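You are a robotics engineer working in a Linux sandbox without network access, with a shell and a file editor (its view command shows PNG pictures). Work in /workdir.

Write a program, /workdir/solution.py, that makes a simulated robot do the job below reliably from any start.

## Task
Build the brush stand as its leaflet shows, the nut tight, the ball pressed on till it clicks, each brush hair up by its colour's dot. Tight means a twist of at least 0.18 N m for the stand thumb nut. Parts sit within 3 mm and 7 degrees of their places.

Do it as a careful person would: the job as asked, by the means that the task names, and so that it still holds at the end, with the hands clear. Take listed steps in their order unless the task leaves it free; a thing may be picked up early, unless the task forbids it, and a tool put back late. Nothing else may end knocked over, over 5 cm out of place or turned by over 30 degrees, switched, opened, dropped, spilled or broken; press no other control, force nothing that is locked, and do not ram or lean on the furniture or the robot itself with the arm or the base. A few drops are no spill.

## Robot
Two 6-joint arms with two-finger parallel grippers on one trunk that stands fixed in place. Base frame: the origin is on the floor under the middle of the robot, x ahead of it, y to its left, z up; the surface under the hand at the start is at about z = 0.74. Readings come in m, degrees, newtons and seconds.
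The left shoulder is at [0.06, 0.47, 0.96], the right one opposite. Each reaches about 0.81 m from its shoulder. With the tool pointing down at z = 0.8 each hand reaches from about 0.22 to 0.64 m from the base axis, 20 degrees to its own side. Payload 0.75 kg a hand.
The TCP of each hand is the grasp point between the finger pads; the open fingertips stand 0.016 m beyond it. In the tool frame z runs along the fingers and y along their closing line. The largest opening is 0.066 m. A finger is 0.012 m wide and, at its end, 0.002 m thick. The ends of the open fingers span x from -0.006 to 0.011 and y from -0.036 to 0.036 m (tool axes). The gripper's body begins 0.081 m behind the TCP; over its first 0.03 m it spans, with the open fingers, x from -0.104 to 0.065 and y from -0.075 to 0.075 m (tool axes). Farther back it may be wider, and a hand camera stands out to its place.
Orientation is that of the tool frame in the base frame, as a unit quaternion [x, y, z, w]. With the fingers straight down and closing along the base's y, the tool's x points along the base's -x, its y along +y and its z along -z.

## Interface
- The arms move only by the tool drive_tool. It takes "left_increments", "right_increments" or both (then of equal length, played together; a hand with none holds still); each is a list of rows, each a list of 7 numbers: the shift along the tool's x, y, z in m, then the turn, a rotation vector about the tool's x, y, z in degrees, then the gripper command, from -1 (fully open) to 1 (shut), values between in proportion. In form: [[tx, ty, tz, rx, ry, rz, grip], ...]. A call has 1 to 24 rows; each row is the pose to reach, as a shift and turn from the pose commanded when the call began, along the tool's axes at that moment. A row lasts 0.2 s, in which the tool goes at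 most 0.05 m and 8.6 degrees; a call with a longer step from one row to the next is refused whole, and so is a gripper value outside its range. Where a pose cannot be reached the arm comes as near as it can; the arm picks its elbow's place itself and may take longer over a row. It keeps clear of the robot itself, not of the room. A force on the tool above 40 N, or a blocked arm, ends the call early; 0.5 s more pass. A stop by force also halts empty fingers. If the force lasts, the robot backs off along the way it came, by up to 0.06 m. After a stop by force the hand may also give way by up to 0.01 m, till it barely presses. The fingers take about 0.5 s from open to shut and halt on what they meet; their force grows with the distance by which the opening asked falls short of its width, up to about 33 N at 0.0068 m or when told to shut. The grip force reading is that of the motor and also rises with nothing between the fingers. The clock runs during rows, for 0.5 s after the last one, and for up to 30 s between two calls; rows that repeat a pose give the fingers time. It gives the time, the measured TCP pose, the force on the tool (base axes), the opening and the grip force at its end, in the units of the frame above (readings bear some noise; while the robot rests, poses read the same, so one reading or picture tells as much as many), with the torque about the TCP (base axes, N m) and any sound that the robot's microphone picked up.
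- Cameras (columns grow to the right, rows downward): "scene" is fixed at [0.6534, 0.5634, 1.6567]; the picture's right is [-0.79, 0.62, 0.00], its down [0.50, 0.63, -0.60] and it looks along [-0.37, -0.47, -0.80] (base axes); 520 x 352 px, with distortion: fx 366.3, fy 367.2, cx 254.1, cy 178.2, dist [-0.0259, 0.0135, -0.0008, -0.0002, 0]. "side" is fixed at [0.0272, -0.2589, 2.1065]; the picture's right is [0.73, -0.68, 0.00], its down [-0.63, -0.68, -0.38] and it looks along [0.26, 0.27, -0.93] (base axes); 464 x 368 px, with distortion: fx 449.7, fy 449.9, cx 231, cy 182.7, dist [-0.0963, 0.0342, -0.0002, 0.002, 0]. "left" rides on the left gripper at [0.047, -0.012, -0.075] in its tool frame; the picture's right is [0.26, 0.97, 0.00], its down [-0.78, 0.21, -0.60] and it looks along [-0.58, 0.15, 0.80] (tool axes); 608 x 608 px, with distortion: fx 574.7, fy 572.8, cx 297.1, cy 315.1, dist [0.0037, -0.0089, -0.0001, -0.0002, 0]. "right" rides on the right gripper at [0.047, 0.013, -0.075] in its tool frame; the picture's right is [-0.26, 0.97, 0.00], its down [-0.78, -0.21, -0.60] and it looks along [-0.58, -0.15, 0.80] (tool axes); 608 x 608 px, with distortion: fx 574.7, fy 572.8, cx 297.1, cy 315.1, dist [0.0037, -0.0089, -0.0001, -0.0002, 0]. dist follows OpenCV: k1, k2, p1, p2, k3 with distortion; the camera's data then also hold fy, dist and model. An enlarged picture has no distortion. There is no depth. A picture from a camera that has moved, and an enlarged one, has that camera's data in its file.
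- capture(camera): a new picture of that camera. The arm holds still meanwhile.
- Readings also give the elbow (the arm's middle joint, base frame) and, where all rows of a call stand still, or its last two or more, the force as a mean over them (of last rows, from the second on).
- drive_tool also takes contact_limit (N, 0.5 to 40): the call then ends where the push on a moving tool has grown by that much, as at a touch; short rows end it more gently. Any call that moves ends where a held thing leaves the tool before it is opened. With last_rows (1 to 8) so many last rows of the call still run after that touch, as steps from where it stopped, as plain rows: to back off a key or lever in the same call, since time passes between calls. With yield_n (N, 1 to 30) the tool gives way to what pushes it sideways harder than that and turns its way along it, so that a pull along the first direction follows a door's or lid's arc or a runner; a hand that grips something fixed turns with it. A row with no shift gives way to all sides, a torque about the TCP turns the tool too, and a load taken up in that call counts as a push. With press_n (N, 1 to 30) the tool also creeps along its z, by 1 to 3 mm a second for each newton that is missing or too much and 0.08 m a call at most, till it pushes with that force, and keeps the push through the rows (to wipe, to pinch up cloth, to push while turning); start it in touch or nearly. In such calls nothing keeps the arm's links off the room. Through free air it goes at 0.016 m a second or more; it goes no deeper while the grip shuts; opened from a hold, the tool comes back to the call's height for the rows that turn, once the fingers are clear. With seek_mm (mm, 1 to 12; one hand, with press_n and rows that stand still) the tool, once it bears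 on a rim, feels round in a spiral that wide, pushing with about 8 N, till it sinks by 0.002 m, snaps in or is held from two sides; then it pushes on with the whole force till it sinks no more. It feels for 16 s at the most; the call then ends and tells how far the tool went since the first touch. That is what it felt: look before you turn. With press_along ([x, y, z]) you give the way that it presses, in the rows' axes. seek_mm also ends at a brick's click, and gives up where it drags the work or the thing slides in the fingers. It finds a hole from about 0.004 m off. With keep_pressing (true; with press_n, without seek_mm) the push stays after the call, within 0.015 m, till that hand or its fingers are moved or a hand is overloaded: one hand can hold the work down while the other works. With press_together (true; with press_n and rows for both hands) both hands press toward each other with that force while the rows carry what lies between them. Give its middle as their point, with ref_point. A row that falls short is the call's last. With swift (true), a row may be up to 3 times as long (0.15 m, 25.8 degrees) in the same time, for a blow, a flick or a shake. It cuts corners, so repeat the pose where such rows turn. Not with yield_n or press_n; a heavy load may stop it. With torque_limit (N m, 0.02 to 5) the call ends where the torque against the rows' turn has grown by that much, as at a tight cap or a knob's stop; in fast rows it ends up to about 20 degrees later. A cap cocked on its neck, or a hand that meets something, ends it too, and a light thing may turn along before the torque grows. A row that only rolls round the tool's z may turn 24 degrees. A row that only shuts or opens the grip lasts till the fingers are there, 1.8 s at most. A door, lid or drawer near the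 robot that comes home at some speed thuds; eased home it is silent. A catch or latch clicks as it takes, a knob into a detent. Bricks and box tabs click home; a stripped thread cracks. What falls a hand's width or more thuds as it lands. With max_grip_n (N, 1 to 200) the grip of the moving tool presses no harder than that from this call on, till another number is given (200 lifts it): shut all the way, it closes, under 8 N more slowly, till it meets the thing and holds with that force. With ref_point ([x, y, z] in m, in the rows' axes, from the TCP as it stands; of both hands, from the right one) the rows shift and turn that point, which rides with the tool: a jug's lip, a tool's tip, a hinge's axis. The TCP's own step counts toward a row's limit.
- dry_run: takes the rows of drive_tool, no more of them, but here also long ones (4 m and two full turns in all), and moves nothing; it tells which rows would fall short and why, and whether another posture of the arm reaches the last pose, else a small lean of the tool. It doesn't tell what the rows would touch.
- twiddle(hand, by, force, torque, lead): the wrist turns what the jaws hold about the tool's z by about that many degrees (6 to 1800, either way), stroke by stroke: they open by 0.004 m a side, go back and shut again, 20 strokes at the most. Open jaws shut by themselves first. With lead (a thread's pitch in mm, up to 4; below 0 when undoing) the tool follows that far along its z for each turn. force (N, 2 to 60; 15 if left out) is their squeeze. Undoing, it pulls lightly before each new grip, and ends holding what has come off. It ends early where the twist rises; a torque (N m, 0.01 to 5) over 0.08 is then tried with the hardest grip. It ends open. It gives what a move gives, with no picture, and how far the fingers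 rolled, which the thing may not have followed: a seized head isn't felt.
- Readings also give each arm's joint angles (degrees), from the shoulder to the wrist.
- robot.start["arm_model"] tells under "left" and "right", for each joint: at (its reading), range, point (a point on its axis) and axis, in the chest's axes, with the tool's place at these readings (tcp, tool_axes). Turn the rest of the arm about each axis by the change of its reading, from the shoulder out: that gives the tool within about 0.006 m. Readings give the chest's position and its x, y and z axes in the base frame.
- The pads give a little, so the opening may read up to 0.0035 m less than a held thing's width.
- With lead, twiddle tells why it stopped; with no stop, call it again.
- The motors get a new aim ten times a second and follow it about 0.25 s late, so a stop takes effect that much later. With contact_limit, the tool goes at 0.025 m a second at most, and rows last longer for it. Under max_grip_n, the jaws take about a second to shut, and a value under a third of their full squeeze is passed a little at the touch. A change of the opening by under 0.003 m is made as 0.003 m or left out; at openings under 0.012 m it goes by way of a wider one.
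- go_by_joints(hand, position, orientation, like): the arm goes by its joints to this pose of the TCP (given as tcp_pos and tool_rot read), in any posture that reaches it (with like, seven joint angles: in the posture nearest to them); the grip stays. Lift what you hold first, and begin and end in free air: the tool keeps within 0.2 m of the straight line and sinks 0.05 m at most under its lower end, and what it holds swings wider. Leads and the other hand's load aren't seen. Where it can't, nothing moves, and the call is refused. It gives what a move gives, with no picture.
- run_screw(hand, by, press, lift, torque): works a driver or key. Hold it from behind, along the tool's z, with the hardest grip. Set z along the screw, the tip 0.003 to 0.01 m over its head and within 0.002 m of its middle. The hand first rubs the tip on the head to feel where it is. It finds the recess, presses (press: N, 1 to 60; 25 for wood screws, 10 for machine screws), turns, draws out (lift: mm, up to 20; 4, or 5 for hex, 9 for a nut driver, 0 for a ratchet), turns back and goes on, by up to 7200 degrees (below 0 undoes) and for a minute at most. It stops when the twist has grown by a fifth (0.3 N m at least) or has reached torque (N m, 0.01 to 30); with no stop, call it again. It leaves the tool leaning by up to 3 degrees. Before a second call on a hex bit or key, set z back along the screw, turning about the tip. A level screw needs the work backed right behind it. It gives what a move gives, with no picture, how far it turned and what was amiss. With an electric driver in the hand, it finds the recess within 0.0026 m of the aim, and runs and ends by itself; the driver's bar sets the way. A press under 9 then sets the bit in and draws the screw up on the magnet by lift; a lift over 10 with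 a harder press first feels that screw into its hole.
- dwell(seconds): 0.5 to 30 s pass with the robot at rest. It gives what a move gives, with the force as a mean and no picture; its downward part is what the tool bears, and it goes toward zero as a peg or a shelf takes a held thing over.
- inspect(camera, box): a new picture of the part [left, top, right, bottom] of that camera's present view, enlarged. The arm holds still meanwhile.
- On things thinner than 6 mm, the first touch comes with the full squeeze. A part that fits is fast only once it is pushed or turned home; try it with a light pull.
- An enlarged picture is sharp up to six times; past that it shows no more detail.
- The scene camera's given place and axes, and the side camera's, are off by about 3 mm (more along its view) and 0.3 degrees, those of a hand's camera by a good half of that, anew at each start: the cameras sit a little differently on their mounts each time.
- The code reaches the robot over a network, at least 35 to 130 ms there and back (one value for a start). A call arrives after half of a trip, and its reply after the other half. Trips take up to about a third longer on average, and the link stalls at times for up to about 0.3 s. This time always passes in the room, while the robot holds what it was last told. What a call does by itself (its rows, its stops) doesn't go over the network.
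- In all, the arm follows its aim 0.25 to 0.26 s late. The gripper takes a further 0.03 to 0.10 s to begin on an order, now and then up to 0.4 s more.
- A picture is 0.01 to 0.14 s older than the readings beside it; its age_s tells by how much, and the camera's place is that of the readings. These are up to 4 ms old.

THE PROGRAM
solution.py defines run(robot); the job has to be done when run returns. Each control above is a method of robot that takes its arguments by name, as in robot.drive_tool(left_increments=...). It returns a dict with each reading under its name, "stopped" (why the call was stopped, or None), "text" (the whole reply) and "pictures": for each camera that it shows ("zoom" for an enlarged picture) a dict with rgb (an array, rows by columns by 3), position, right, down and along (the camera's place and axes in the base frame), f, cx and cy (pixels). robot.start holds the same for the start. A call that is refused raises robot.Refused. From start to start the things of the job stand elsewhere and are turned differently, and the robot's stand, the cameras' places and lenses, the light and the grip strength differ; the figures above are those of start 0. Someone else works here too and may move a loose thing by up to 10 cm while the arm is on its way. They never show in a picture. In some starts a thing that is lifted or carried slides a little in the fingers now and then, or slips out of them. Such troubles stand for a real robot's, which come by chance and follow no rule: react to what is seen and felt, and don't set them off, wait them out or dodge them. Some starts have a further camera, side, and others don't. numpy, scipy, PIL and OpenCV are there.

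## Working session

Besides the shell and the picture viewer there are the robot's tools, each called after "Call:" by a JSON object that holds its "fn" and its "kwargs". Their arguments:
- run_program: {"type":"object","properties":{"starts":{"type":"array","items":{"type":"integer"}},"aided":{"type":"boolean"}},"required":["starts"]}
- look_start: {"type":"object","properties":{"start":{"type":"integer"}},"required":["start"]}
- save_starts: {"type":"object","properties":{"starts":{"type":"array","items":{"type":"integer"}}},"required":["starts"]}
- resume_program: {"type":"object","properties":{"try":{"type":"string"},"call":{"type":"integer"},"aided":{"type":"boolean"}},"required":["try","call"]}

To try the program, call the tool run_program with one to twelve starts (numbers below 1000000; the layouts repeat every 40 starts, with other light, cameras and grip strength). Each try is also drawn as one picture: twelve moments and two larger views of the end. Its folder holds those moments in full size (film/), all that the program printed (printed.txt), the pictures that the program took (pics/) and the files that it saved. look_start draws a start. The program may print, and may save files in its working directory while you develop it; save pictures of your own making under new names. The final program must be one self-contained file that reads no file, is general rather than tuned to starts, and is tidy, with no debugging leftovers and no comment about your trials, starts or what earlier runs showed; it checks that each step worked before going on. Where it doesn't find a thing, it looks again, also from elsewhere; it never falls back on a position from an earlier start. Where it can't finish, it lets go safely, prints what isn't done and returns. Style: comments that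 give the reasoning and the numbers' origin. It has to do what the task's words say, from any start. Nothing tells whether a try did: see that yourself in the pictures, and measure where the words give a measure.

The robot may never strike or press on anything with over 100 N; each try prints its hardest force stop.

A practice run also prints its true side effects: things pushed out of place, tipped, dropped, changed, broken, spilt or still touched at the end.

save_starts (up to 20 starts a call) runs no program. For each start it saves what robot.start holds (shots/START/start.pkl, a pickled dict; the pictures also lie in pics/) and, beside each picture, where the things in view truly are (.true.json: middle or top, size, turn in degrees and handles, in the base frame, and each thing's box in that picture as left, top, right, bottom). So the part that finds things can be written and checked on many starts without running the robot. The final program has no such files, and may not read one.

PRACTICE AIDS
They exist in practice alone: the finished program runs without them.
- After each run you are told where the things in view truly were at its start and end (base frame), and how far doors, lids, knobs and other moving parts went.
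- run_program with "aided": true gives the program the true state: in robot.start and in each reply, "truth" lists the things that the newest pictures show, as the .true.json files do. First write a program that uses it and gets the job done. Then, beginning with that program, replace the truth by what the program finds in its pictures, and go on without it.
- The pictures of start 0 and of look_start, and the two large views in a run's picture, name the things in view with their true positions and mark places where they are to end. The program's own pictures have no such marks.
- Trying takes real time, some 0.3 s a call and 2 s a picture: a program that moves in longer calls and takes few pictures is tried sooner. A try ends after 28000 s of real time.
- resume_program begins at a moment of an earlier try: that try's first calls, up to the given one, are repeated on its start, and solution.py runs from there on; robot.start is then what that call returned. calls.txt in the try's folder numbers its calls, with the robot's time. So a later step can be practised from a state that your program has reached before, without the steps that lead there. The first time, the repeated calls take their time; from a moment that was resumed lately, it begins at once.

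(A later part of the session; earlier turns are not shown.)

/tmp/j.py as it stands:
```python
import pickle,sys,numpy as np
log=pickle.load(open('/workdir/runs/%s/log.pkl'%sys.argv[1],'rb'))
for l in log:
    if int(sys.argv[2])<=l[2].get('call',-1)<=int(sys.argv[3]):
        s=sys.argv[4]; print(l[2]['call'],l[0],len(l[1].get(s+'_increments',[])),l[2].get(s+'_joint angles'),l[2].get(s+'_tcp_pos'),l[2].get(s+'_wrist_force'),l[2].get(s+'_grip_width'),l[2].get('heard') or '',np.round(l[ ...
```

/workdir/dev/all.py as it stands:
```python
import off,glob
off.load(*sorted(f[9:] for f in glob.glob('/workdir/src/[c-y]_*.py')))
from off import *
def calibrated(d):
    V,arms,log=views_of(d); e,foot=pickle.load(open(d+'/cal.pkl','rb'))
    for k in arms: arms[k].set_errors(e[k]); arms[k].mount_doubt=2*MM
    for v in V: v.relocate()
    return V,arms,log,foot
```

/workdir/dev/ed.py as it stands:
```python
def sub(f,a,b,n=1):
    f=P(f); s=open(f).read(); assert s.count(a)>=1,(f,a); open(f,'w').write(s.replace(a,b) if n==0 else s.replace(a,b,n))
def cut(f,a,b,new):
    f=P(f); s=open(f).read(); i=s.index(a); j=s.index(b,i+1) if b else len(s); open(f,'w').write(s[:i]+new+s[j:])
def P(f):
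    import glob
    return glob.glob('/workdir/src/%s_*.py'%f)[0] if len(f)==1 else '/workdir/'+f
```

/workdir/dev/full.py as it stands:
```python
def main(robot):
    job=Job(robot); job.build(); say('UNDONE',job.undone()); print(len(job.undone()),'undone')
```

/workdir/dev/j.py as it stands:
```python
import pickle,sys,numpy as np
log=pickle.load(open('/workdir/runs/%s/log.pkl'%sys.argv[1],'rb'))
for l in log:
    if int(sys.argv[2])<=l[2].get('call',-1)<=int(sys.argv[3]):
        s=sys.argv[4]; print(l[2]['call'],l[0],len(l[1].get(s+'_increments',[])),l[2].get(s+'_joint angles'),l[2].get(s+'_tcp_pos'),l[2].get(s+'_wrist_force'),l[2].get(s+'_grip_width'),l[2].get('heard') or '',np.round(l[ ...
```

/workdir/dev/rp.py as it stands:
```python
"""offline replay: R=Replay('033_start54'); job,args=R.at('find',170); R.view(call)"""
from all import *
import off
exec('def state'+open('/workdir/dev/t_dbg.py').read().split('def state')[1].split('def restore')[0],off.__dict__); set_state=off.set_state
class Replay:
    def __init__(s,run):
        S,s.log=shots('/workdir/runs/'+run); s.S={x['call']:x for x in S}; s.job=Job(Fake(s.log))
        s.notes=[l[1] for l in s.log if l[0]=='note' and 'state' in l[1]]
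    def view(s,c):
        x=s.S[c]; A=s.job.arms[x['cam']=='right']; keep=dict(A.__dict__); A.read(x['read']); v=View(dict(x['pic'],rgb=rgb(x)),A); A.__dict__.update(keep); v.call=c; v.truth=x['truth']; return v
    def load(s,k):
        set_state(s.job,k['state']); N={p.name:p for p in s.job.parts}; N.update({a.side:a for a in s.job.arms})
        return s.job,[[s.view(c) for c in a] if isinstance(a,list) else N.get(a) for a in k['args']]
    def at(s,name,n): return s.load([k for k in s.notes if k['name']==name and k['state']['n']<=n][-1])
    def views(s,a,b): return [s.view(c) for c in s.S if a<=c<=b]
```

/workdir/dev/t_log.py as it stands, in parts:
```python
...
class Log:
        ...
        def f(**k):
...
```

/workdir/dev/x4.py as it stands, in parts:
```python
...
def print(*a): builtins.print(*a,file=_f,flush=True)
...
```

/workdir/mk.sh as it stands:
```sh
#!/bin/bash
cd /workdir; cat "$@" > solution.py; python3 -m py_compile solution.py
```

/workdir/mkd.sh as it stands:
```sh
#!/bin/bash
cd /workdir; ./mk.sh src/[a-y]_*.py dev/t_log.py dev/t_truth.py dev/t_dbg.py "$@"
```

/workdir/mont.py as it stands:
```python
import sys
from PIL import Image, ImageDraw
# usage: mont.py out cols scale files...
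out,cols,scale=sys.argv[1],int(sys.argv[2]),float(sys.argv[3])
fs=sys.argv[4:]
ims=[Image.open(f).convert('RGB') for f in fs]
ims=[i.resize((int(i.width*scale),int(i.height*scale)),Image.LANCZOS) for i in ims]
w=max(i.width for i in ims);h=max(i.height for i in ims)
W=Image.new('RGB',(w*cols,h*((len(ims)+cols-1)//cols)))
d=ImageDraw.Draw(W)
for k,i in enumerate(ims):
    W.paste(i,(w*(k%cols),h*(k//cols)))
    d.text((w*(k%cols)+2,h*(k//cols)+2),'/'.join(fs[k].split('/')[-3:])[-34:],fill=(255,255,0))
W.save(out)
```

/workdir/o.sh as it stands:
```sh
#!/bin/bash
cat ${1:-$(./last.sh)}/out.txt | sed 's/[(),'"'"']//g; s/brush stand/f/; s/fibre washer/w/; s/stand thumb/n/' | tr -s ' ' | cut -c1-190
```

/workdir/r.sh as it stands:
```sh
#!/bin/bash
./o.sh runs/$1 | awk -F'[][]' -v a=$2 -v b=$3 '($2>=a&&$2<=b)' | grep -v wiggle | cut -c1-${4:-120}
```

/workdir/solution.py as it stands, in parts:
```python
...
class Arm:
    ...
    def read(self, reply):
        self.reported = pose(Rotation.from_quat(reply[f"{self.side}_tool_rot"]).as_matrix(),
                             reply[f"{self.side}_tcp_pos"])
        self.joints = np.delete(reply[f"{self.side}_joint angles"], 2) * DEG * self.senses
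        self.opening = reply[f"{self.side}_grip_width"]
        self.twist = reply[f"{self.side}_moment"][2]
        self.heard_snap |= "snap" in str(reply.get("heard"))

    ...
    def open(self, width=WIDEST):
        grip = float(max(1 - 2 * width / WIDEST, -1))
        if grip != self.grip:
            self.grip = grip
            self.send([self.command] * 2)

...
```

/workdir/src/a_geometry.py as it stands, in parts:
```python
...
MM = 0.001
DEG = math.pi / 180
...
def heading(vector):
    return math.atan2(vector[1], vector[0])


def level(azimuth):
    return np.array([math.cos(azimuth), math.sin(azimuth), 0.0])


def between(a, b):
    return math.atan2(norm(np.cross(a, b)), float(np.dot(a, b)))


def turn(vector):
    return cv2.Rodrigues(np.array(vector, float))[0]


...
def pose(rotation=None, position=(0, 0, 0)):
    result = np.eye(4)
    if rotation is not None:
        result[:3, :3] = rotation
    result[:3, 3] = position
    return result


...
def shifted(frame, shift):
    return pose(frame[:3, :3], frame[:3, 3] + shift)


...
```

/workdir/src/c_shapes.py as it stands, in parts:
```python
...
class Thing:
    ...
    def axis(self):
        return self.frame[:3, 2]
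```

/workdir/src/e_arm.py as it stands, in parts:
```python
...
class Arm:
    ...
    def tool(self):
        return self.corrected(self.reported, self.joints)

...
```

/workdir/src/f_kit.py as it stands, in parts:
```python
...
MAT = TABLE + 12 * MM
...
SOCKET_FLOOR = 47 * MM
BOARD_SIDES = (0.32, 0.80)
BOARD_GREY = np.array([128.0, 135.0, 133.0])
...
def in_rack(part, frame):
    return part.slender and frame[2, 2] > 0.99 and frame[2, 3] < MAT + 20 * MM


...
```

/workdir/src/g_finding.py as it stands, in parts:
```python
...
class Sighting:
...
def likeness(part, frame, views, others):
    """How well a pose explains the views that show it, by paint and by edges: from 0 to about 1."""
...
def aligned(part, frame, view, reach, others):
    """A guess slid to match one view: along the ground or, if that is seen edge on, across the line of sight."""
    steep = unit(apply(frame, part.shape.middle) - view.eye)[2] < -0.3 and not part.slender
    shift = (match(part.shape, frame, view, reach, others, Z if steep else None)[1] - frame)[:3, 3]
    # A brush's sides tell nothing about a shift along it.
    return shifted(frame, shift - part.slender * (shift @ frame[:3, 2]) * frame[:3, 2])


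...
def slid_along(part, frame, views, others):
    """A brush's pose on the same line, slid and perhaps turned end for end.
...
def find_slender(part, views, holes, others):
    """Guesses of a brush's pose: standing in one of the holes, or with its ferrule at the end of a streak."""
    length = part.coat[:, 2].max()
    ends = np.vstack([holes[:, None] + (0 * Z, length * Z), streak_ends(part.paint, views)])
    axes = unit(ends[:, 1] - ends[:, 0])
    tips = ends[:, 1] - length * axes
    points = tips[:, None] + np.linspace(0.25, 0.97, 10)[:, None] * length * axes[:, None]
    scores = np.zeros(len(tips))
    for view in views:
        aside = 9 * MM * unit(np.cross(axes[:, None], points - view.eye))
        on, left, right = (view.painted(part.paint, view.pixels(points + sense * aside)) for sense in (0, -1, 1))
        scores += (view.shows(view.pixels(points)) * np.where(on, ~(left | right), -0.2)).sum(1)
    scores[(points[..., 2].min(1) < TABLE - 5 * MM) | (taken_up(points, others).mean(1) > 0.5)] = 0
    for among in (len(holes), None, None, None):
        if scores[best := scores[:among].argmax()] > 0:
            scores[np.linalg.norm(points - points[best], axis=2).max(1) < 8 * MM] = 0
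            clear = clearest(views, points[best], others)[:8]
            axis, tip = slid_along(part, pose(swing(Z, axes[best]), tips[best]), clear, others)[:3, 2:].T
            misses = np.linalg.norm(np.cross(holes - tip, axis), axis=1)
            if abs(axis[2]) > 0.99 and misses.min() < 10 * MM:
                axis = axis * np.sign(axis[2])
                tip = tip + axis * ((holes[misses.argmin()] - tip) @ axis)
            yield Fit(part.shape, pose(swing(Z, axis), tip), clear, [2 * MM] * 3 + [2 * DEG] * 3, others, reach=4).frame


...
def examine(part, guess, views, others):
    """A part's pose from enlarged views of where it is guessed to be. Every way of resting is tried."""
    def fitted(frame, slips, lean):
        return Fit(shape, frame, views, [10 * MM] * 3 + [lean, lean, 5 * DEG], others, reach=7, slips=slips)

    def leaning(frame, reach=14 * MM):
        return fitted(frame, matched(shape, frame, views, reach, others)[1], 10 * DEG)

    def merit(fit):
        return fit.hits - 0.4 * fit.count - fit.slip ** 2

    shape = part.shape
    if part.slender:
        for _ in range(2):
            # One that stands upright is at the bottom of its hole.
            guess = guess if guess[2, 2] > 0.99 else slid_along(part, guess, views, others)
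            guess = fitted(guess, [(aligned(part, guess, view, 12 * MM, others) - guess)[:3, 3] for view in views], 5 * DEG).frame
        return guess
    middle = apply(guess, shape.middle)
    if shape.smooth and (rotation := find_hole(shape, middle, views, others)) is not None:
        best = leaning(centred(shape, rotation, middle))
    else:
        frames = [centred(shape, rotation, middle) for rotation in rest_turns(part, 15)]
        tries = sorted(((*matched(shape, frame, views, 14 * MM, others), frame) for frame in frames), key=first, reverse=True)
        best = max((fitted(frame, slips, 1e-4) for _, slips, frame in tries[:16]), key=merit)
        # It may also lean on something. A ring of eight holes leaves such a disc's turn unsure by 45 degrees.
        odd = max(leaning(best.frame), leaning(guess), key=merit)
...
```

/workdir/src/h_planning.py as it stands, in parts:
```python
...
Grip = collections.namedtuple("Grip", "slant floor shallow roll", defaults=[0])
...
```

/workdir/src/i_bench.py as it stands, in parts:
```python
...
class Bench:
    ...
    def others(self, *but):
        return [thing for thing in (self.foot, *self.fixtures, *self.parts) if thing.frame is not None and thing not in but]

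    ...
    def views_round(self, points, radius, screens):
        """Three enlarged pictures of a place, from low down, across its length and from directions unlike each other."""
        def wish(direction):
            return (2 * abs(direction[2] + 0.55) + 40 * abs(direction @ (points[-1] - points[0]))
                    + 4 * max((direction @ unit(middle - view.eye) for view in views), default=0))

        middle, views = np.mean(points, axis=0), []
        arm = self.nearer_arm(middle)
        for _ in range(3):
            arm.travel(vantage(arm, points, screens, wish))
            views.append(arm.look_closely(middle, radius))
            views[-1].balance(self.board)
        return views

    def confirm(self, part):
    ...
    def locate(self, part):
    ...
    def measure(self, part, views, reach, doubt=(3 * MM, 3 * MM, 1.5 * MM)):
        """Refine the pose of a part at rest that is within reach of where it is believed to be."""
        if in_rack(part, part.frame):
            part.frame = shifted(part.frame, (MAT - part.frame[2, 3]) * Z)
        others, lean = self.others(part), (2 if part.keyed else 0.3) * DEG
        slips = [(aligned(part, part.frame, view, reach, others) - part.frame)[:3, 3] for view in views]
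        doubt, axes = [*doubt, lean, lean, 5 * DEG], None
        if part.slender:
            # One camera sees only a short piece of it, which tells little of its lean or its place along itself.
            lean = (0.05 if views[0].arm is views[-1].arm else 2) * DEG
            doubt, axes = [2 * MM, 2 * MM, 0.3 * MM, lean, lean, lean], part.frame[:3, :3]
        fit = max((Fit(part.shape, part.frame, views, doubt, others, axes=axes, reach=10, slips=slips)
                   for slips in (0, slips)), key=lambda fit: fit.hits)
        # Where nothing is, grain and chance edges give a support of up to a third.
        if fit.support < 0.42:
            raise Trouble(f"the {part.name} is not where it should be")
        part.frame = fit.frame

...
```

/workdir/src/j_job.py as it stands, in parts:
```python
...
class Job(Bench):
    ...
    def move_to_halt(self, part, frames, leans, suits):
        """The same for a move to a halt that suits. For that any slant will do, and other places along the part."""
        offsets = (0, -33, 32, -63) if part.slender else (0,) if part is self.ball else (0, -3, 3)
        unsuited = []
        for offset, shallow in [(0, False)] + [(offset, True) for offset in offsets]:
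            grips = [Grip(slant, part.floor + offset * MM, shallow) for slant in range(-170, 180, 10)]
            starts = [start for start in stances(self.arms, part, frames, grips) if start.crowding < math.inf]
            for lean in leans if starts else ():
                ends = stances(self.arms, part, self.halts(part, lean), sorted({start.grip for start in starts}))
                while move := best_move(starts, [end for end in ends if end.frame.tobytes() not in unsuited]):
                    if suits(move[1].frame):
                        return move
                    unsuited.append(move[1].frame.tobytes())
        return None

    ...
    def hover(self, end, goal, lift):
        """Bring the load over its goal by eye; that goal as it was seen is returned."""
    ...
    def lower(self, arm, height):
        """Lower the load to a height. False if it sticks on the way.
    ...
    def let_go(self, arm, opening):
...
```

```bash
cd /workdir && python dev/j.py 046_start122 805 816 left t 2>&1 | cut -c1-220; python mont.py /tmp/m.png 3 0.7 runs/046_start122/dbg_{0803,0808,0811,0830}_*.jpg; ./r.sh 046_start124 330 822 100 | grep -v "home_in" | awk '{printf "%s | ", $0} NR%3==0{print ""}' | cut -c1-260 | head -60
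```

```text
805 inspect 0 None None None None  [] 3.37 times; it has an f, cx and cy of its own
806 drive_tool 2 [12.2, 58.6, 0.0, 42.0, 34.9, 73.0, -83.1] [0.6343, 0.2345, 0.8461] [-5.2, 1.7, 2.9] 0.0406  [] time_s: 1325.2
left_tcp_pos: [0.6343, 0.2345, 0.8461]
left_tool_rot: [0.655, 0.695, -0.206, 0.214]
left_wrist_force: [-5.2, 1.7, 2.9]
left_mean force: [-6.39, 1.52, 2.82]
left_moment: [0.1, 0.01, 0.0]
807 drive_tool 9 [30.4, 59.7, 0.0, 43.3, 0.9, 57.0, -81.7] [0.6192, 0.1393, 0.805] [-5.9, 2.2, 3.8] 0.0406  [] time_s: 1327.7
left_tcp_pos: [0.6192, 0.1393, 0.805]
left_tool_rot: [0.815, 0.553, 0.069, 0.16]
left_wrist_force: [-5.9, 2.2, 3.8]
left_mean force: [-5.16, 2.79, 4.03]
left_moment: [0.1, 0.35, 0.02]
l
808 capture 0 None None None None  [] taken
809 drive_tool 2 [30.4, 59.8, 0.0, 43.3, 0.5, 57.0, -81.7] [0.6194, 0.1403, 0.8037] [-12.1, 7.0, 3.6] 0.0305  [] time_s: 1329.2
left_tcp_pos: [0.6194, 0.1403, 0.8037]
left_tool_rot: [0.816, 0.552, 0.07, 0.158]
left_wrist_force: [-12.1, 7.0, 3.6]
left_mean force: [-10.73, 5.95, 3.06]
left_moment: [-0.08, 0.01, 0.
810 drive_tool 7 [30.4, 66.4, 0.0, 35.4, -0.1, 58.1, -80.8] [0.6306, 0.1357, 0.7773] [-22.4, 13.3, 3.2] 0.0305  [] time_s: 1331.2
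left_tcp_pos: [0.6306, 0.1357, 0.7773]
left_tool_rot: [0.812, 0.556, 0.075, 0.158]
left_wrist_force: [-22.4, 13.3, 3.2]
left_mean force: [-21.73, 12.59, 2.6]
left_moment: [-0.24, -0.28,
811 capture 0 None None None None  [] taken
812 drive_tool 6 [30.4, 68.5, 0.0, 29.3, -0.3, 60.3, -81.4] [0.6406, 0.1306, 0.7881] [-13.6, 8.3, 2.4] 0.0305  [] time_s: 1333.0
left_tcp_pos: [0.6406, 0.1306, 0.7881]
left_tool_rot: [0.813, 0.55, 0.083, 0.171]
left_wrist_force: [-13.6, 8.3, 2.4]
left_moment: [-0.14, -0.3, -0.02]
left_grip_width: 0.0305
left_fing
813 dwell 0 [30.4, 68.5, 0.0, 29.3, -0.3, 60.3, -81.4] [0.6406, 0.1306, 0.7881] [-11.9, 7.4, 1.6] 0.0305  [] time_s: 1334.6
left_tcp_pos: [0.6406, 0.1306, 0.7881]
left_tool_rot: [0.813, 0.55, 0.083, 0.171]
left_wrist_force: [-11.9, 7.4, 1.6]
left_mean force: [-12.68, 7.5, 1.64]
left_moment: [-0.15, -0.31, 0.
814 drive_tool 2 [30.4, 68.5, 0.0, 29.3, -0.3, 60.3, -81.4] [0.6406, 0.1306, 0.7881] [-12.6, 7.5, 2.0] 0.0305  [] time_s: 1335.6
left_tcp_pos: [0.6406, 0.1306, 0.7881]
left_tool_rot: [0.813, 0.55, 0.083, 0.171]
left_wrist_force: [-12.6, 7.5, 2.0]
left_mean force: [-12.41, 7.43, 1.84]
left_moment: [-0.16, -0.26, -
815 drive_tool 8 [30.6, 57.6, 0.0, 41.6, -0.6, 57.8, -80.6] [0.6285, 0.1362, 0.839] [25.4, -15.2, -3.0] 0.0305  [] time_s: 1337.8
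left_tcp_pos: [0.6285, 0.1362, 0.839]
left_tool_rot: [0.809, 0.553, 0.088, 0.179]
left_wrist_force: [25.4, -15.2, -3.0]
left_mean force: [25.73, -15.02, -2.93]
left_moment: [0.04, 0.22,
816 dwell 0 [30.6, 57.6, 0.0, 41.6, -0.6, 57.8, -80.6] [0.6285, 0.1362, 0.839] [25.9, -14.6, -3.6] 0.0305  [] time_s: 1339.5
left_tcp_pos: [0.6285, 0.1362, 0.839]
left_tool_rot: [0.809, 0.553, 0.088, 0.179]
left_wrist_force: [25.9, -14.6, -3.6]
left_mean force: [26.21, -15.21, -3.42]
left_moment: [0.04, 0.27,
[336] lower True 14 calls -0.1 [-0.2 -0.4] | [339] measure 0.74/219 err [-0.1 -0.2 0.4] lean 0 yaw -0.3/T00 h -0.1 | [339] stand 0.73/98 [ 0.5 -0.5 0.1] | 
[339] DONE fit socket disc | [349] confirm long sleeve True 0.96 err [0.2 -0.3 0.5] lean 0/T0 cpu 3 | [349] PLAN long sleeve right slant 35 strain 0.3 0.0 crowd 0.0 0.0 cpu 0 | 
[352] measure 0.95/135 err [0.4 0.2 0.0] lean 0/T0 h -67.0 | [355] measure 0.95/270 err [0.5 0.1 0.0] lean 0/T0 h -67.0 | [358] picked 21.6 [25.4] | 
[360] watch 0.99/97 [ 0.2 -0.3 -0.1] [ 0.1 0.2 -0.4] err [0.4 0.3 -0.2] lean 0/T0 | [360] stand 0.86/21 [ 0. -0. 0.] | [367] watch 0.97/97 [-0.3 0.1 -0.1] [-0. -0.1 0. ] err [0.9 0.7 0.3] lean 0/T0 | 
[367] stand 0.80/17 [-0. -0. -0.] | [378] lower True 11 calls 0.4 [1.1 0.4] | [381] measure 0.89/95 err [1.0 0.5 -0.1] lean 0/T0 h -0.1 | 
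[381] DONE fit long sleeve | [391] confirm guide disc True 0.65 err [1.0 -0.2 -0.4] lean 0 yaw 33.0/T033 cpu 2 | [391] PLAN guide disc left slant 35 strain 0.3 0.0 crowd 0.0 0.0 cpu 0 | 
[395] measure 0.74/296 err [0.6 -0.3 -0.5] lean 0 yaw 33.4/T033 h -101.5 | [398] measure 0.68/555 err [0.6 -0.2 -0.5] lean 0 yaw 33.5/T033 h -101.5 | [401] picked 23.5 [24.9] | 
[404] watch 0.63/158 SLID [ 0. -0.2 -0.2] [0.7 0.2 0.9] err [-0.4 0.4 0.6] lean 0 yaw -1.0/T00 | [404] stand 0.00/0 [0. 0. 0.] | [413] watch 0.61/157 SLID [ 0.1 -0. -0.2] [-0.5 0. -0.6] err [-0.1 0.6 0.2] lean 0 yaw 0.5/T00 | 
[413] stand 0.00/0 [0. 0. 0.] | [420] lower True 7 calls 0.2 [-0.8 -0.2] | [423] measure 0.64/284 err [-0.3 0.1 -0.0] lean 0 yaw -0.6/T00 h -0.0 | 
[423] stand 0.80/61 [ 0. -0. -0.] | [423] DONE fit guide disc | [431] confirm washer True 0.95 err [0.1 0.5 0.4] lean 0/T0 cpu 1 | 
[431] PLAN washer right slant 18 strain 0.2 0.0 crowd 0.0 0.1 cpu 0 | [437] measure 1.00/90 err [0.5 0.7 0.6] lean 0/T0 h -110.9 | [440] measure 0.99/180 err [0.5 0.8 0.6] lean 0/T0 h -110.9 | 
[443] picked 20.8 [24.9] | [445] watch 0.96/56 [ 0.1 -0. -0. ] [ 0. 0.2 -0.1] err [-0.3 0.2 0.4] lean 1/T1 | [445] stand 0.70/243 [ 0.1 -0.1 0.2] | 
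[454] watch 0.99/56 [-0.2 -0.1 -0. ] [-0. -0.1 0. ] err [-0.2 -0.4 -0.1] lean 0/T0 | [454] stand 0.69/230 [0.2 0.1 0.1] | [458] lower True 4 calls -0.5 [0.8 0.5] | 
[461] measure 0.92/76 err [-0.5 -0.6 1.4] lean 0/T0 h 0.9 | [461] DONE fit washer | [470] confirm thumb nut True 0.78 err [-0.1 0.7 0.4] lean 0/T0 cpu 3 | 
[470] PLAN thumb nut right slant 18 strain 0.0 0.0 crowd 0.0 0.1 cpu 0 | [473] measure 0.90/136 err [-0.1 0.8 0.3] lean 0/T0 h -121.7 | [476] measure 0.94/275 err [-0.2 0.7 0.3] lean 0/T0 h -121.7 | 
[479] picked 24.8 [24.9] | [481] watch 0.95/80 [-1.1 0.2 -0.1] [ 0.1 -0.1 -0.2] err [-0.7 0.3 1.0] lean 1/T1 | [481] stand 0.58/261 [0.1 0.2 0.3] | 
[490] watch 0.97/79 [ 0.2 -0.4 -0. ] [ 0.4 0.3 -1.2] err [0.1 -0.2 0.9] lean 1/T1 | [490] stand 0.55/254 [ 0.2 -0. 0.3] | [493] lower True 3 calls -0.5 [ 0. -0.3] | 
[496] measure 0.86/131 err [0.2 0.1 0.2] lean 1/T0 h 5.2 | [496] DONE fit thumb nut | [504] confirm thumb nut True 0.79 err [-0.2 0.0 0.8] lean 0/T0 cpu 3 | 
[504] DONE fit thumb nut | [507] measure 0.89/130 err [0.1 -0.2 0.2] lean 0/T0 h 5.2 | [510] measure 0.90/262 err [0.2 -0.0 0.1] lean 0/T0 h 5.1 | 
[513] measure 0.84/132 err [-0.2 -0.3 0.1] lean 0/T0 h 5.1 | [518] stroke 0.08 | [519] measure 0.87/116 err [-0.2 -0.3 0.2] lean 0/T0 h 5.2 | 
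[524] stroke 0.04 | [525] measure 0.93/115 err [-0.2 -0.3 0.3] lean 0/T0 h 5.3 | [530] stroke 0.09 | 
[531] measure 0.90/115 err [-0.2 -0.3 0.9] lean 0/T0 h 4.9 | [536] stroke 0.04 | [537] measure 0.90/112 err [-0.2 -0.3 0.4] lean 0/T0 h 4.4 | 
[542] stroke 0.08 | [543] measure 0.88/114 err [-0.2 -0.3 0.3] lean 0/T0 h 4.3 | [548] stroke 0.04 | 
[549] measure 0.90/114 err [-0.2 -0.3 0.3] lean 0/T0 h 4.3 | [554] stroke 0.05 | [555] measure 0.89/110 err [-0.2 -0.3 -0.1] lean 0/T0 h 3.9 | 
[560] stroke 0.04 | [561] measure 0.91/115 err [-0.2 -0.3 0.5] lean 0/T0 h 3.5 | [566] stroke 0.06 | 
[567] measure 0.92/110 err [-0.2 -0.3 0.3] lean 0/T0 h 3.3 | [572] stroke 0.07 | [573] measure 0.89/117 err [-0.2 -0.3 0.1] lean 0/T0 h 3.1 | 
[578] stroke 0.01 | [579] measure 0.89/110 err [-0.2 -0.3 -0.4] lean 0/T0 h 2.6 | [584] stroke 0.07 | 
[585] measure 0.90/114 err [-0.2 -0.3 0.5] lean 0/T0 h 2.5 | [590] stroke 0.02 | [591] measure 0.89/118 err [-0.2 -0.3 0.3] lean 0/T0 h 2.3 | 
[596] stroke 0.06 | [597] measure 0.90/113 err [-0.2 -0.3 0.2] lean 0/T0 h 2.2 | [602] stroke 0.08 | 
[603] measure 0.88/111 err [-0.2 -0.3 0.0] lean 0/T0 h 2.0 | [608] stroke 0.07 | [609] measure 0.92/108 err [-0.2 -0.3 0.4] lean 0/T0 h 1.4 | 
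[614] stroke 0.05 | [615] measure 0.92/111 err [-0.2 -0.3 0.4] lean 0/T0 h 1.4 | [620] stroke 0.06 | 
[621] measure 0.89/108 err [-0.2 -0.3 0.3] lean 0/T0 h 1.3 | [626] stroke 0.03 | [627] measure 0.91/108 err [-0.2 -0.3 -0.0] lean 0/T0 h 1.0 | 
[630] measure 0.88/125 err [-0.2 -0.3 0.1] lean 0/T0 h 1.1 | [637] stroke 0.11 | [638] measure 0.86/117 err [-0.2 -0.3 -0.0] lean 0/T0 h 1.0 | 
[645] stroke 0.06 | [646] measure 0.86/116 err [-0.2 -0.3 -0.1] lean 0/T0 h 0.9 | [653] stroke 0.04 | 
[654] measure 0.84/111 err [-0.2 -0.3 0.7] lean 0/T0 h 0.7 | [661] stroke 0.03 | [662] measure 0.84/111 err [-0.2 -0.3 0.5] lean 0/T0 h 0.5 | 
[669] stroke 0.04 | [670] measure 0.90/116 err [-0.2 -0.3 0.7] lean 0/T0 h 0.7 | [677] stroke 0.05 | 
[678] measure 0.90/111 err [-0.2 -0.3 0.3] lean 0/T0 h 0.3 | [685] stroke 0.05 | [686] measure 0.84/112 err [-0.2 -0.3 0.3] lean 0/T0 h 0.3 | 
[693] stroke 0.05 | [694] measure 0.84/110 err [-0.2 -0.3 -0.0] lean 0/T0 h -0.0 | [701] stroke 0.04 | 
[702] measure 0.84/109 err [-0.2 -0.3 0.1] lean 0/T0 h 0.1 | [709] stroke 0.06 | [710] measure 0.86/112 err [-0.2 -0.3 -0.1] lean 0/T0 h -0.1 | 
[717] stroke 0.08 | [718] measure 0.86/110 err [-0.2 -0.3 -0.2] lean 0/T0 h -0.2 | [725] stroke 0.06 | 
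[726] measure 0.86/112 err [-0.2 -0.3 -0.3] lean 0/T0 h -0.3 | [733] stroke 0.07 | [734] measure 0.84/113 err [-0.2 -0.3 0.8] lean 0/T0 h -0.2 | 
[741] stroke 0.12 | [742] measure 0.85/111 err [-0.2 -0.3 0.5] lean 0/T0 h -0.5 | [749] stroke 0.12 | 
[750] measure 0.86/111 err [-0.2 -0.3 0.5] lean 0/T0 h -0.5 | [757] stroke 0.12 | [758] measure 0.90/110 err [-0.2 -0.3 0.5] lean 0/T0 h -0.5 | 
[765] stroke 0.17 | [766] measure 0.87/110 err [-0.2 -0.3 0.4] lean 0/T0 h -0.6 | [773] stroke 0.19 | 
[774] measure 0.91/109 err [-0.2 -0.3 0.3] lean 0/T0 h -0.7 | [781] stroke 0.18 | [782] measure 0.88/103 err [-0.2 -0.3 0.4] lean 0/T0 h -0.6 | 
[789] stroke 0.26 | [790] measure 0.84/112 err [-0.2 -0.3 0.3] lean 0/T0 h -0.7 | [797] stroke 0.25 | 
[798] measure 0.85/110 err [-0.2 -0.3 0.3] lean 0/T0 h -0.7 | [805] stroke 0.22 | [807] DONE tighten | 
[820] locate_stand 0.69 [468.69 -57.73] | [820] holes [err [0.0 0.0 0.5] lean 0 yaw -11.9/T0-12 err [0.0 0.0 1.0] lean 0 yaw -12.5/T0-12] -8.8 | 
```

View /tmp/m.png

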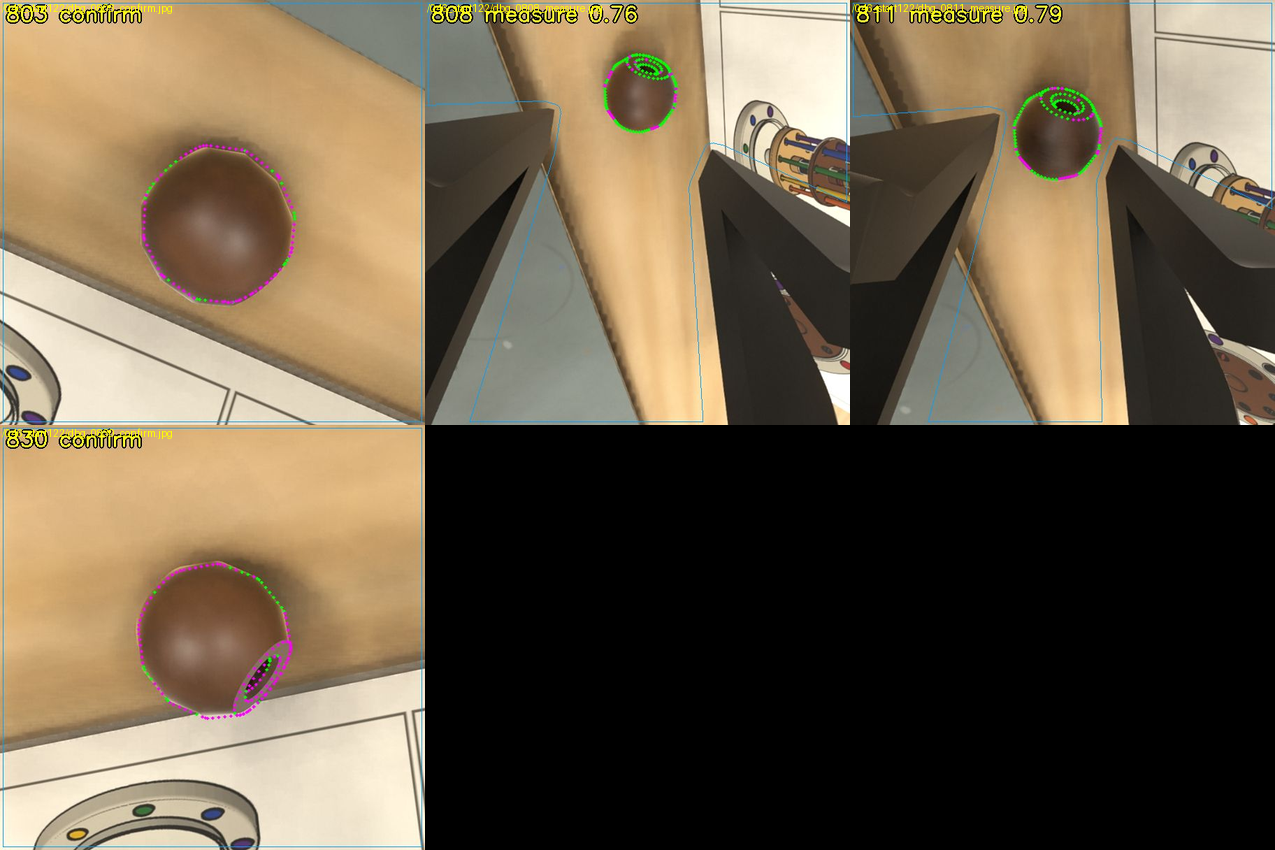

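```bash
cd /workdir && cat > dev/foot.py <<'E'
from rp import *
import sys
for run in sys.argv[1:]:
    R=Replay(run); last=None; out=[]
    for c in sorted(R.S):
        for t in R.S[c]['truth'] or ():
            if 'foot' in t['name']:
                v=(round(t['centre'][0]*1e3),round(t['centre'][1]*1e3),t['yaw'],t.get('tilt'))
                if last is None: v0=v
                if last is None or max(abs(np.subtract(v,last)))>1: out.append('%d:%d,%d,%d,t%d'%(c,*np.subtract(v,v0))); last=v
    print(run,' '.join(out))
E
./py dev/foot.py $(ls runs | grep -E "^04[56]")
```

```text
045_start111 6:0,0,0,t0 938:0,-1,-2,t0
045_start85 6:0,0,0,t0
045_start86 6:0,0,0,t0 89:-7,-5,-7,t1 92:-8,-7,-8,t0
045_start94 6:0,0,0,t0
046_start120 6:0,0,0,t0 567:-2,0,-1,t0
046_start121 6:0,0,0,t0
046_start122 6:0,0,0,t0 680:-2,0,0,t0
046_start124 6:0,0,0,t0 537:1,-2,-1,t0 555:1,-4,-3,t0 573:2,-6,-4,t0 579:3,-8,-5,t0 603:3,-10,-7,t0 627:4,-12,-8,t0 734:3,-14,-8,t0
046_start127 6:0,0,0,t0 716:-1,-2,-1,t0
046_start128 6:0,0,0,t0
046_start129 6:0,0,0,t0
046_start130 6:0,0,0,t0
```

```bash
cd /workdir && ./r.sh 046_start120 958 980 130; ./r.sh 046_start121 932 952 130; ./r.sh 046_start122 1072 1092 130; python mont.py /tmp/m.png 3 0.8 runs/046_start120/dbg_0965_BAD.jpg runs/046_start121/dbg_0939_BAD.jpg runs/046_start122/dbg_1079_BAD.jpg
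```

```text
[959] measure 0.97/174 err [-0.8 0.9 0.2] lean 0/T180 h -0.8
[959] DONE fit purple brush
[959] PLAN red brush right slant 35 strain 0.3 0.4 crowd 0.0 0.7 cpu 1
[965] TROUBLE in measure : the red brush is not where it should be [0.36 0.33]
[967] DONE recover
[975] confirm red brush True 0.94 err [-0.8 0.7 1.4] lean 0/T180 cpu 2
[975] PLAN red brush right slant 35 strain 0.5 0.4 crowd 0.0 0.7 cpu 2
[934] measure 0.91/182 err [-0.6 -0.5 -0.5] lean 2/T178 h -0.5
[934] DONE fit purple brush
[934] PLAN red brush right slant 35 strain 0.3 0.2 crowd 0.0 0.0 cpu 0
[939] TROUBLE in measure : the red brush is not where it should be [0.42 0.42]
[941] DONE recover
[949] confirm red brush True 0.97 err [1.7 -0.6 0.3] lean 0/T180 cpu 2
[949] PLAN red brush right slant 35 strain 0.3 0.2 crowd 0.1 0.0 cpu 1
[1073] measure 0.93/181 err [-1.0 0.1 1.3] lean 0/T180 h 0.3
[1073] DONE fit purple brush
[1073] PLAN red brush left slant 55 strain 1.7 0.3 crowd 1.6 0.7 cpu 3
[1079] TROUBLE in measure : the red brush is not where it should be [0.28 0.39]
[1081] DONE recover
[1092] confirm red brush True 0.99 err [3.6 0.7 0.9] lean 0/T180 cpu 2
[1092] PLAN red brush left slant 55 strain 1.2 0.5 crowd 0.9 0.7 cpu 3
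```

View /tmp/m.png

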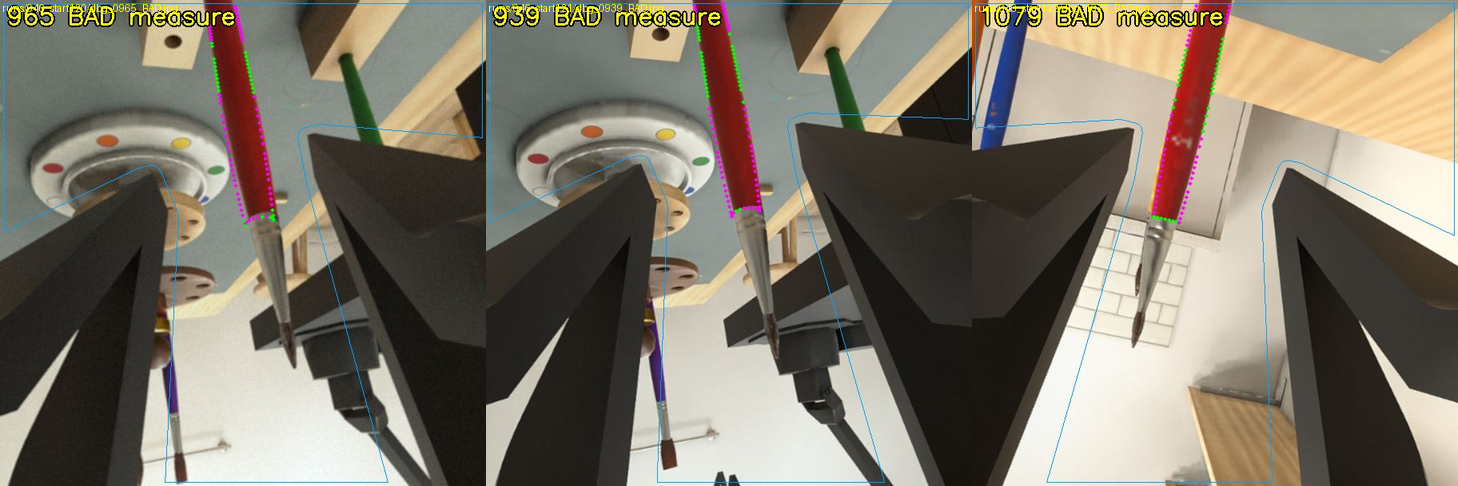

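```bash
cd /workdir && cp -r src src_bak_0100 && cat > /tmp/e.py <<'E'
from ed import *
sub('f','''    return part.slender and frame[2, 2] > 0.99 and frame[2, 3] < MAT + 20 * MM''','''    return part.slender and frame[2, 2] > 0.98 and frame[2, 3] < MAT + 20 * MM''')
sub('f','''BOARD_SIDES = (0.32, 0.80)''','''# A rack's holes narrow this far above the board. A brush put back may rest on that step, leaning by up to 8 degrees.
RACK_STEP = 7 * MM
BOARD_SIDES = (0.32, 0.80)''')
sub('g','''            if abs(axis[2]) > 0.99 and misses.min() < 10 * MM:''','''            if abs(axis[2]) > 0.98 and misses.min() < 10 * MM:''')
sub('g','''    shape = part.shape
    if part.slender:
        for _ in range(2):
            # One that stands upright is at the bottom of its hole.
            guess = guess if guess[2, 2] > 0.99 else slid_along(part, guess, views, others)
            guess = fitted(guess, [(aligned(part, guess, view, 12 * MM, others) - guess)[:3, 3] for view in views], 5 * DEG).frame
        return guess
''','''    def brush_fit(frame):
        for _ in range(2):
            # One that stands upright is at the bottom of its hole.
            frame = frame if frame[2, 2] > 0.98 else slid_along(part, frame, views, others)
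            fit = fitted(frame, [(aligned(part, frame, view, 12 * MM, others) - frame)[:3, 3] for view in views], 5 * DEG)
            frame = fit.frame
        return fit

    shape = part.shape
    if part.slender:
        fits = [brush_fit(guess)]
        if fits[0].support < 0.8 and in_rack(part, guess):
            fits += [brush_fit(pose(turn(7 * DEG * level(k * 60 * DEG)), (*guess[:2, 3], MAT + RACK_STEP))) for k in range(6)]
        return max(fits, key=merit).frame
''')
sub('i','''            part.frame = shifted(part.frame, (MAT - part.frame[2, 3]) * Z)
''','''            floor = MAT + RACK_STEP * (part.frame[2, 3] > MAT + RACK_STEP / 2 and between(part.axis, Z) > 3.5 * DEG)
            part.frame = shifted(part.frame, (floor - part.frame[2, 3]) * Z)
''')
sub('j','''            grips = [Grip(slant, part.floor + offset * MM, shallow) for slant in range(-170, 180, 10)]
''','''            grips = [Grip(slant, part.floor + offset * MM, shallow) for slant in slants]
''')
sub('j','''        unsuited = []
        for offset, shallow''','''        # Fingers that run along a brush can't back away from it.
        slants, unsuited = [slant for slant in range(-170, 180, 10) if 20 <= abs(slant) <= 160 or not part.slender], []
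        for offset, shallow''')
sub('j','''        for _ in range(3):
            height = self.hover(end, goal, lift)[2, 3]
            # A rack's narrow hole may bind on the last of the way; let go, the brush slides down by itself.
            if self.lower(arm, height) or in_rack(part, arm.tool @ arm.in_hand):
                break
''','''        # Along its line of sight the onlooker can't judge the tip, so that is where to search.
        search = 2 * MM * part.slender * level(heading(goal[:3, 3] - arm.other.tool[:3, 3]))
        for sense in (0, -1, 1):
            height = self.hover(end, goal, lift + sense * search)[2, 3]
            if self.lower(arm, height):
                break
            if in_rack(part, arm.tool @ arm.in_hand):
                # It stands on the step in the hole, where it will keel over a little.
                self.let_go(arm, end.opening)
                self.locate(part)
                return
''')
E
./py /tmp/e.py && ./mkd.sh dev/full.py && cat > /tmp/a.py <<'E'
from rp import *
import time
for run,cs in(('046_start127',(1723,1741,1825)),('046_start128',(997,))):
    R=Replay(run)
    for c in cs:
        job,(p,)=R.at('confirm',c); vs=R.views(c-8,c)[-3:]
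        g=p.frame
        for g in (p.frame,pose(None,(*p.frame[:2,3],MAT+0.005))):
            t=time.time(); f=examine(p,g,vs,job.others(p))
            T=[t for v in vs for t in v.truth if p.name.split()[0]+'-h' in t['name']][0]
            print(run,c,p.name,len(vs),'lean %.1f'%(between(f[:3,2],Z)/DEG),T['tilt'],'tip z %.1f'%((f[2,3]-MAT)*1e3),T['centre'],'like %.2f'%likeness(p,f,vs,job.others(p)),'%.1fs'%(time.time()-t))
E
./py /tmp/a.py
```

```text
Traceback (most recent call last):
  File "/tmp/a.py", line 11, in <module>
    print(run,c,p.name,len(vs),'lean %.1f'%(between(f[:3,2],Z)/DEG),T['tilt'],'tip z %.1f'%((f[2,3]-MAT)*1e3),T['centre'],'like %.2f'%likeness(p,f,vs,job.others(p)),'%.1fs'%(time.time()-t))
                                                                                                                                      ~~~~~~~~^^^^^^^^^^^^^^^^^^^^^^
  File "src/g_finding.py", line 190, in likeness
    inner, outer, outside = (view.painted(part.paint, view.pixels(apply(frame, core + share * (rim - core))))
    ^^^^^^^^^^^^^^^^^^^^^
  File "src/g_finding.py", line 190, in <genexpr>
    inner, outer, outside = (view.painted(part.paint, view.pixels(apply(frame, core + share * (rim - core))))
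                             ~~~~~~~~~~~~^^^^^^^^^^^^^^^^^^^^^^^^^^^^^^^^^^^^^^^^^^^^^^^^^^^^^^^^^^^^^^^^^^^^
  File "src/d_vision.py", line 101, in painted
    return (self.paints if pixels is None else self.at(self.paints, pixels)) & (1 << list(PAINTS).index(paint)) > 0
                                               ~~~~~~~^^^^^^^^^^^^^^^^^^^^^
  File "src/d_vision.py", line 104, in at
    limit = np.array(image.shape[1::-1]) - 1
                     ^^^^^^^^^^^
AttributeError: 'NoneType' object has no attribute 'shape'
```

```bash
cd /workdir && sed -i 's/^        g=p.frame$/        [v.balance(job.board) for v in vs]/' /tmp/a.py && ./py /tmp/a.py
```

```text
046_start127 1723 orange brush 3 lean 7.6 172 tip z 8.8 [0.434, -0.17, 0.854] like 1.35 1.1s
046_start127 1723 orange brush 3 lean 7.6 172 tip z 8.8 [0.434, -0.17, 0.854] like 1.35 0.9s
046_start127 1741 orange brush 3 lean 7.6 172 tip z 8.8 [0.434, -0.17, 0.854] like 1.42 1.0s
046_start127 1741 orange brush 3 lean 7.6 172 tip z 8.8 [0.434, -0.17, 0.854] like 1.42 0.9s
046_start127 1825 orange brush 3 lean 7.6 172 tip z 8.7 [0.434, -0.17, 0.854] like 1.41 0.3s
046_start127 1825 orange brush 3 lean 7.6 172 tip z 8.7 [0.434, -0.17, 0.854] like 1.40 1.1s
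046_start128 997 white brush 3 lean 6.0 174 tip z 7.1 [0.372, -0.067, 0.854] like 0.99 1.2s
046_start128 997 white brush 3 lean 6.0 174 tip z 7.1 [0.372, -0.067, 0.854] like 0.99 1.1s
```

```bash
cd /workdir && cat > /tmp/e.py <<'E'
from ed import *
sub('i','''            floor = MAT + RACK_STEP * (part.frame[2, 3] > MAT + RACK_STEP / 2 and between(part.axis, Z) > 3.5 * DEG)
''','''            floor = MAT + RACK_STEP * (part.frame[2, 3] > MAT + 0.6 * RACK_STEP)
''')
E
./py /tmp/e.py && ./mkd.sh dev/full.py && python -c "import ast;ast.parse(open('solution.py').read())" && df -h /workdir | tail -1 && du -sh runs
```

```text
/dev/vda        252G  4.3G   77G   6% /
2.5G	runs
```

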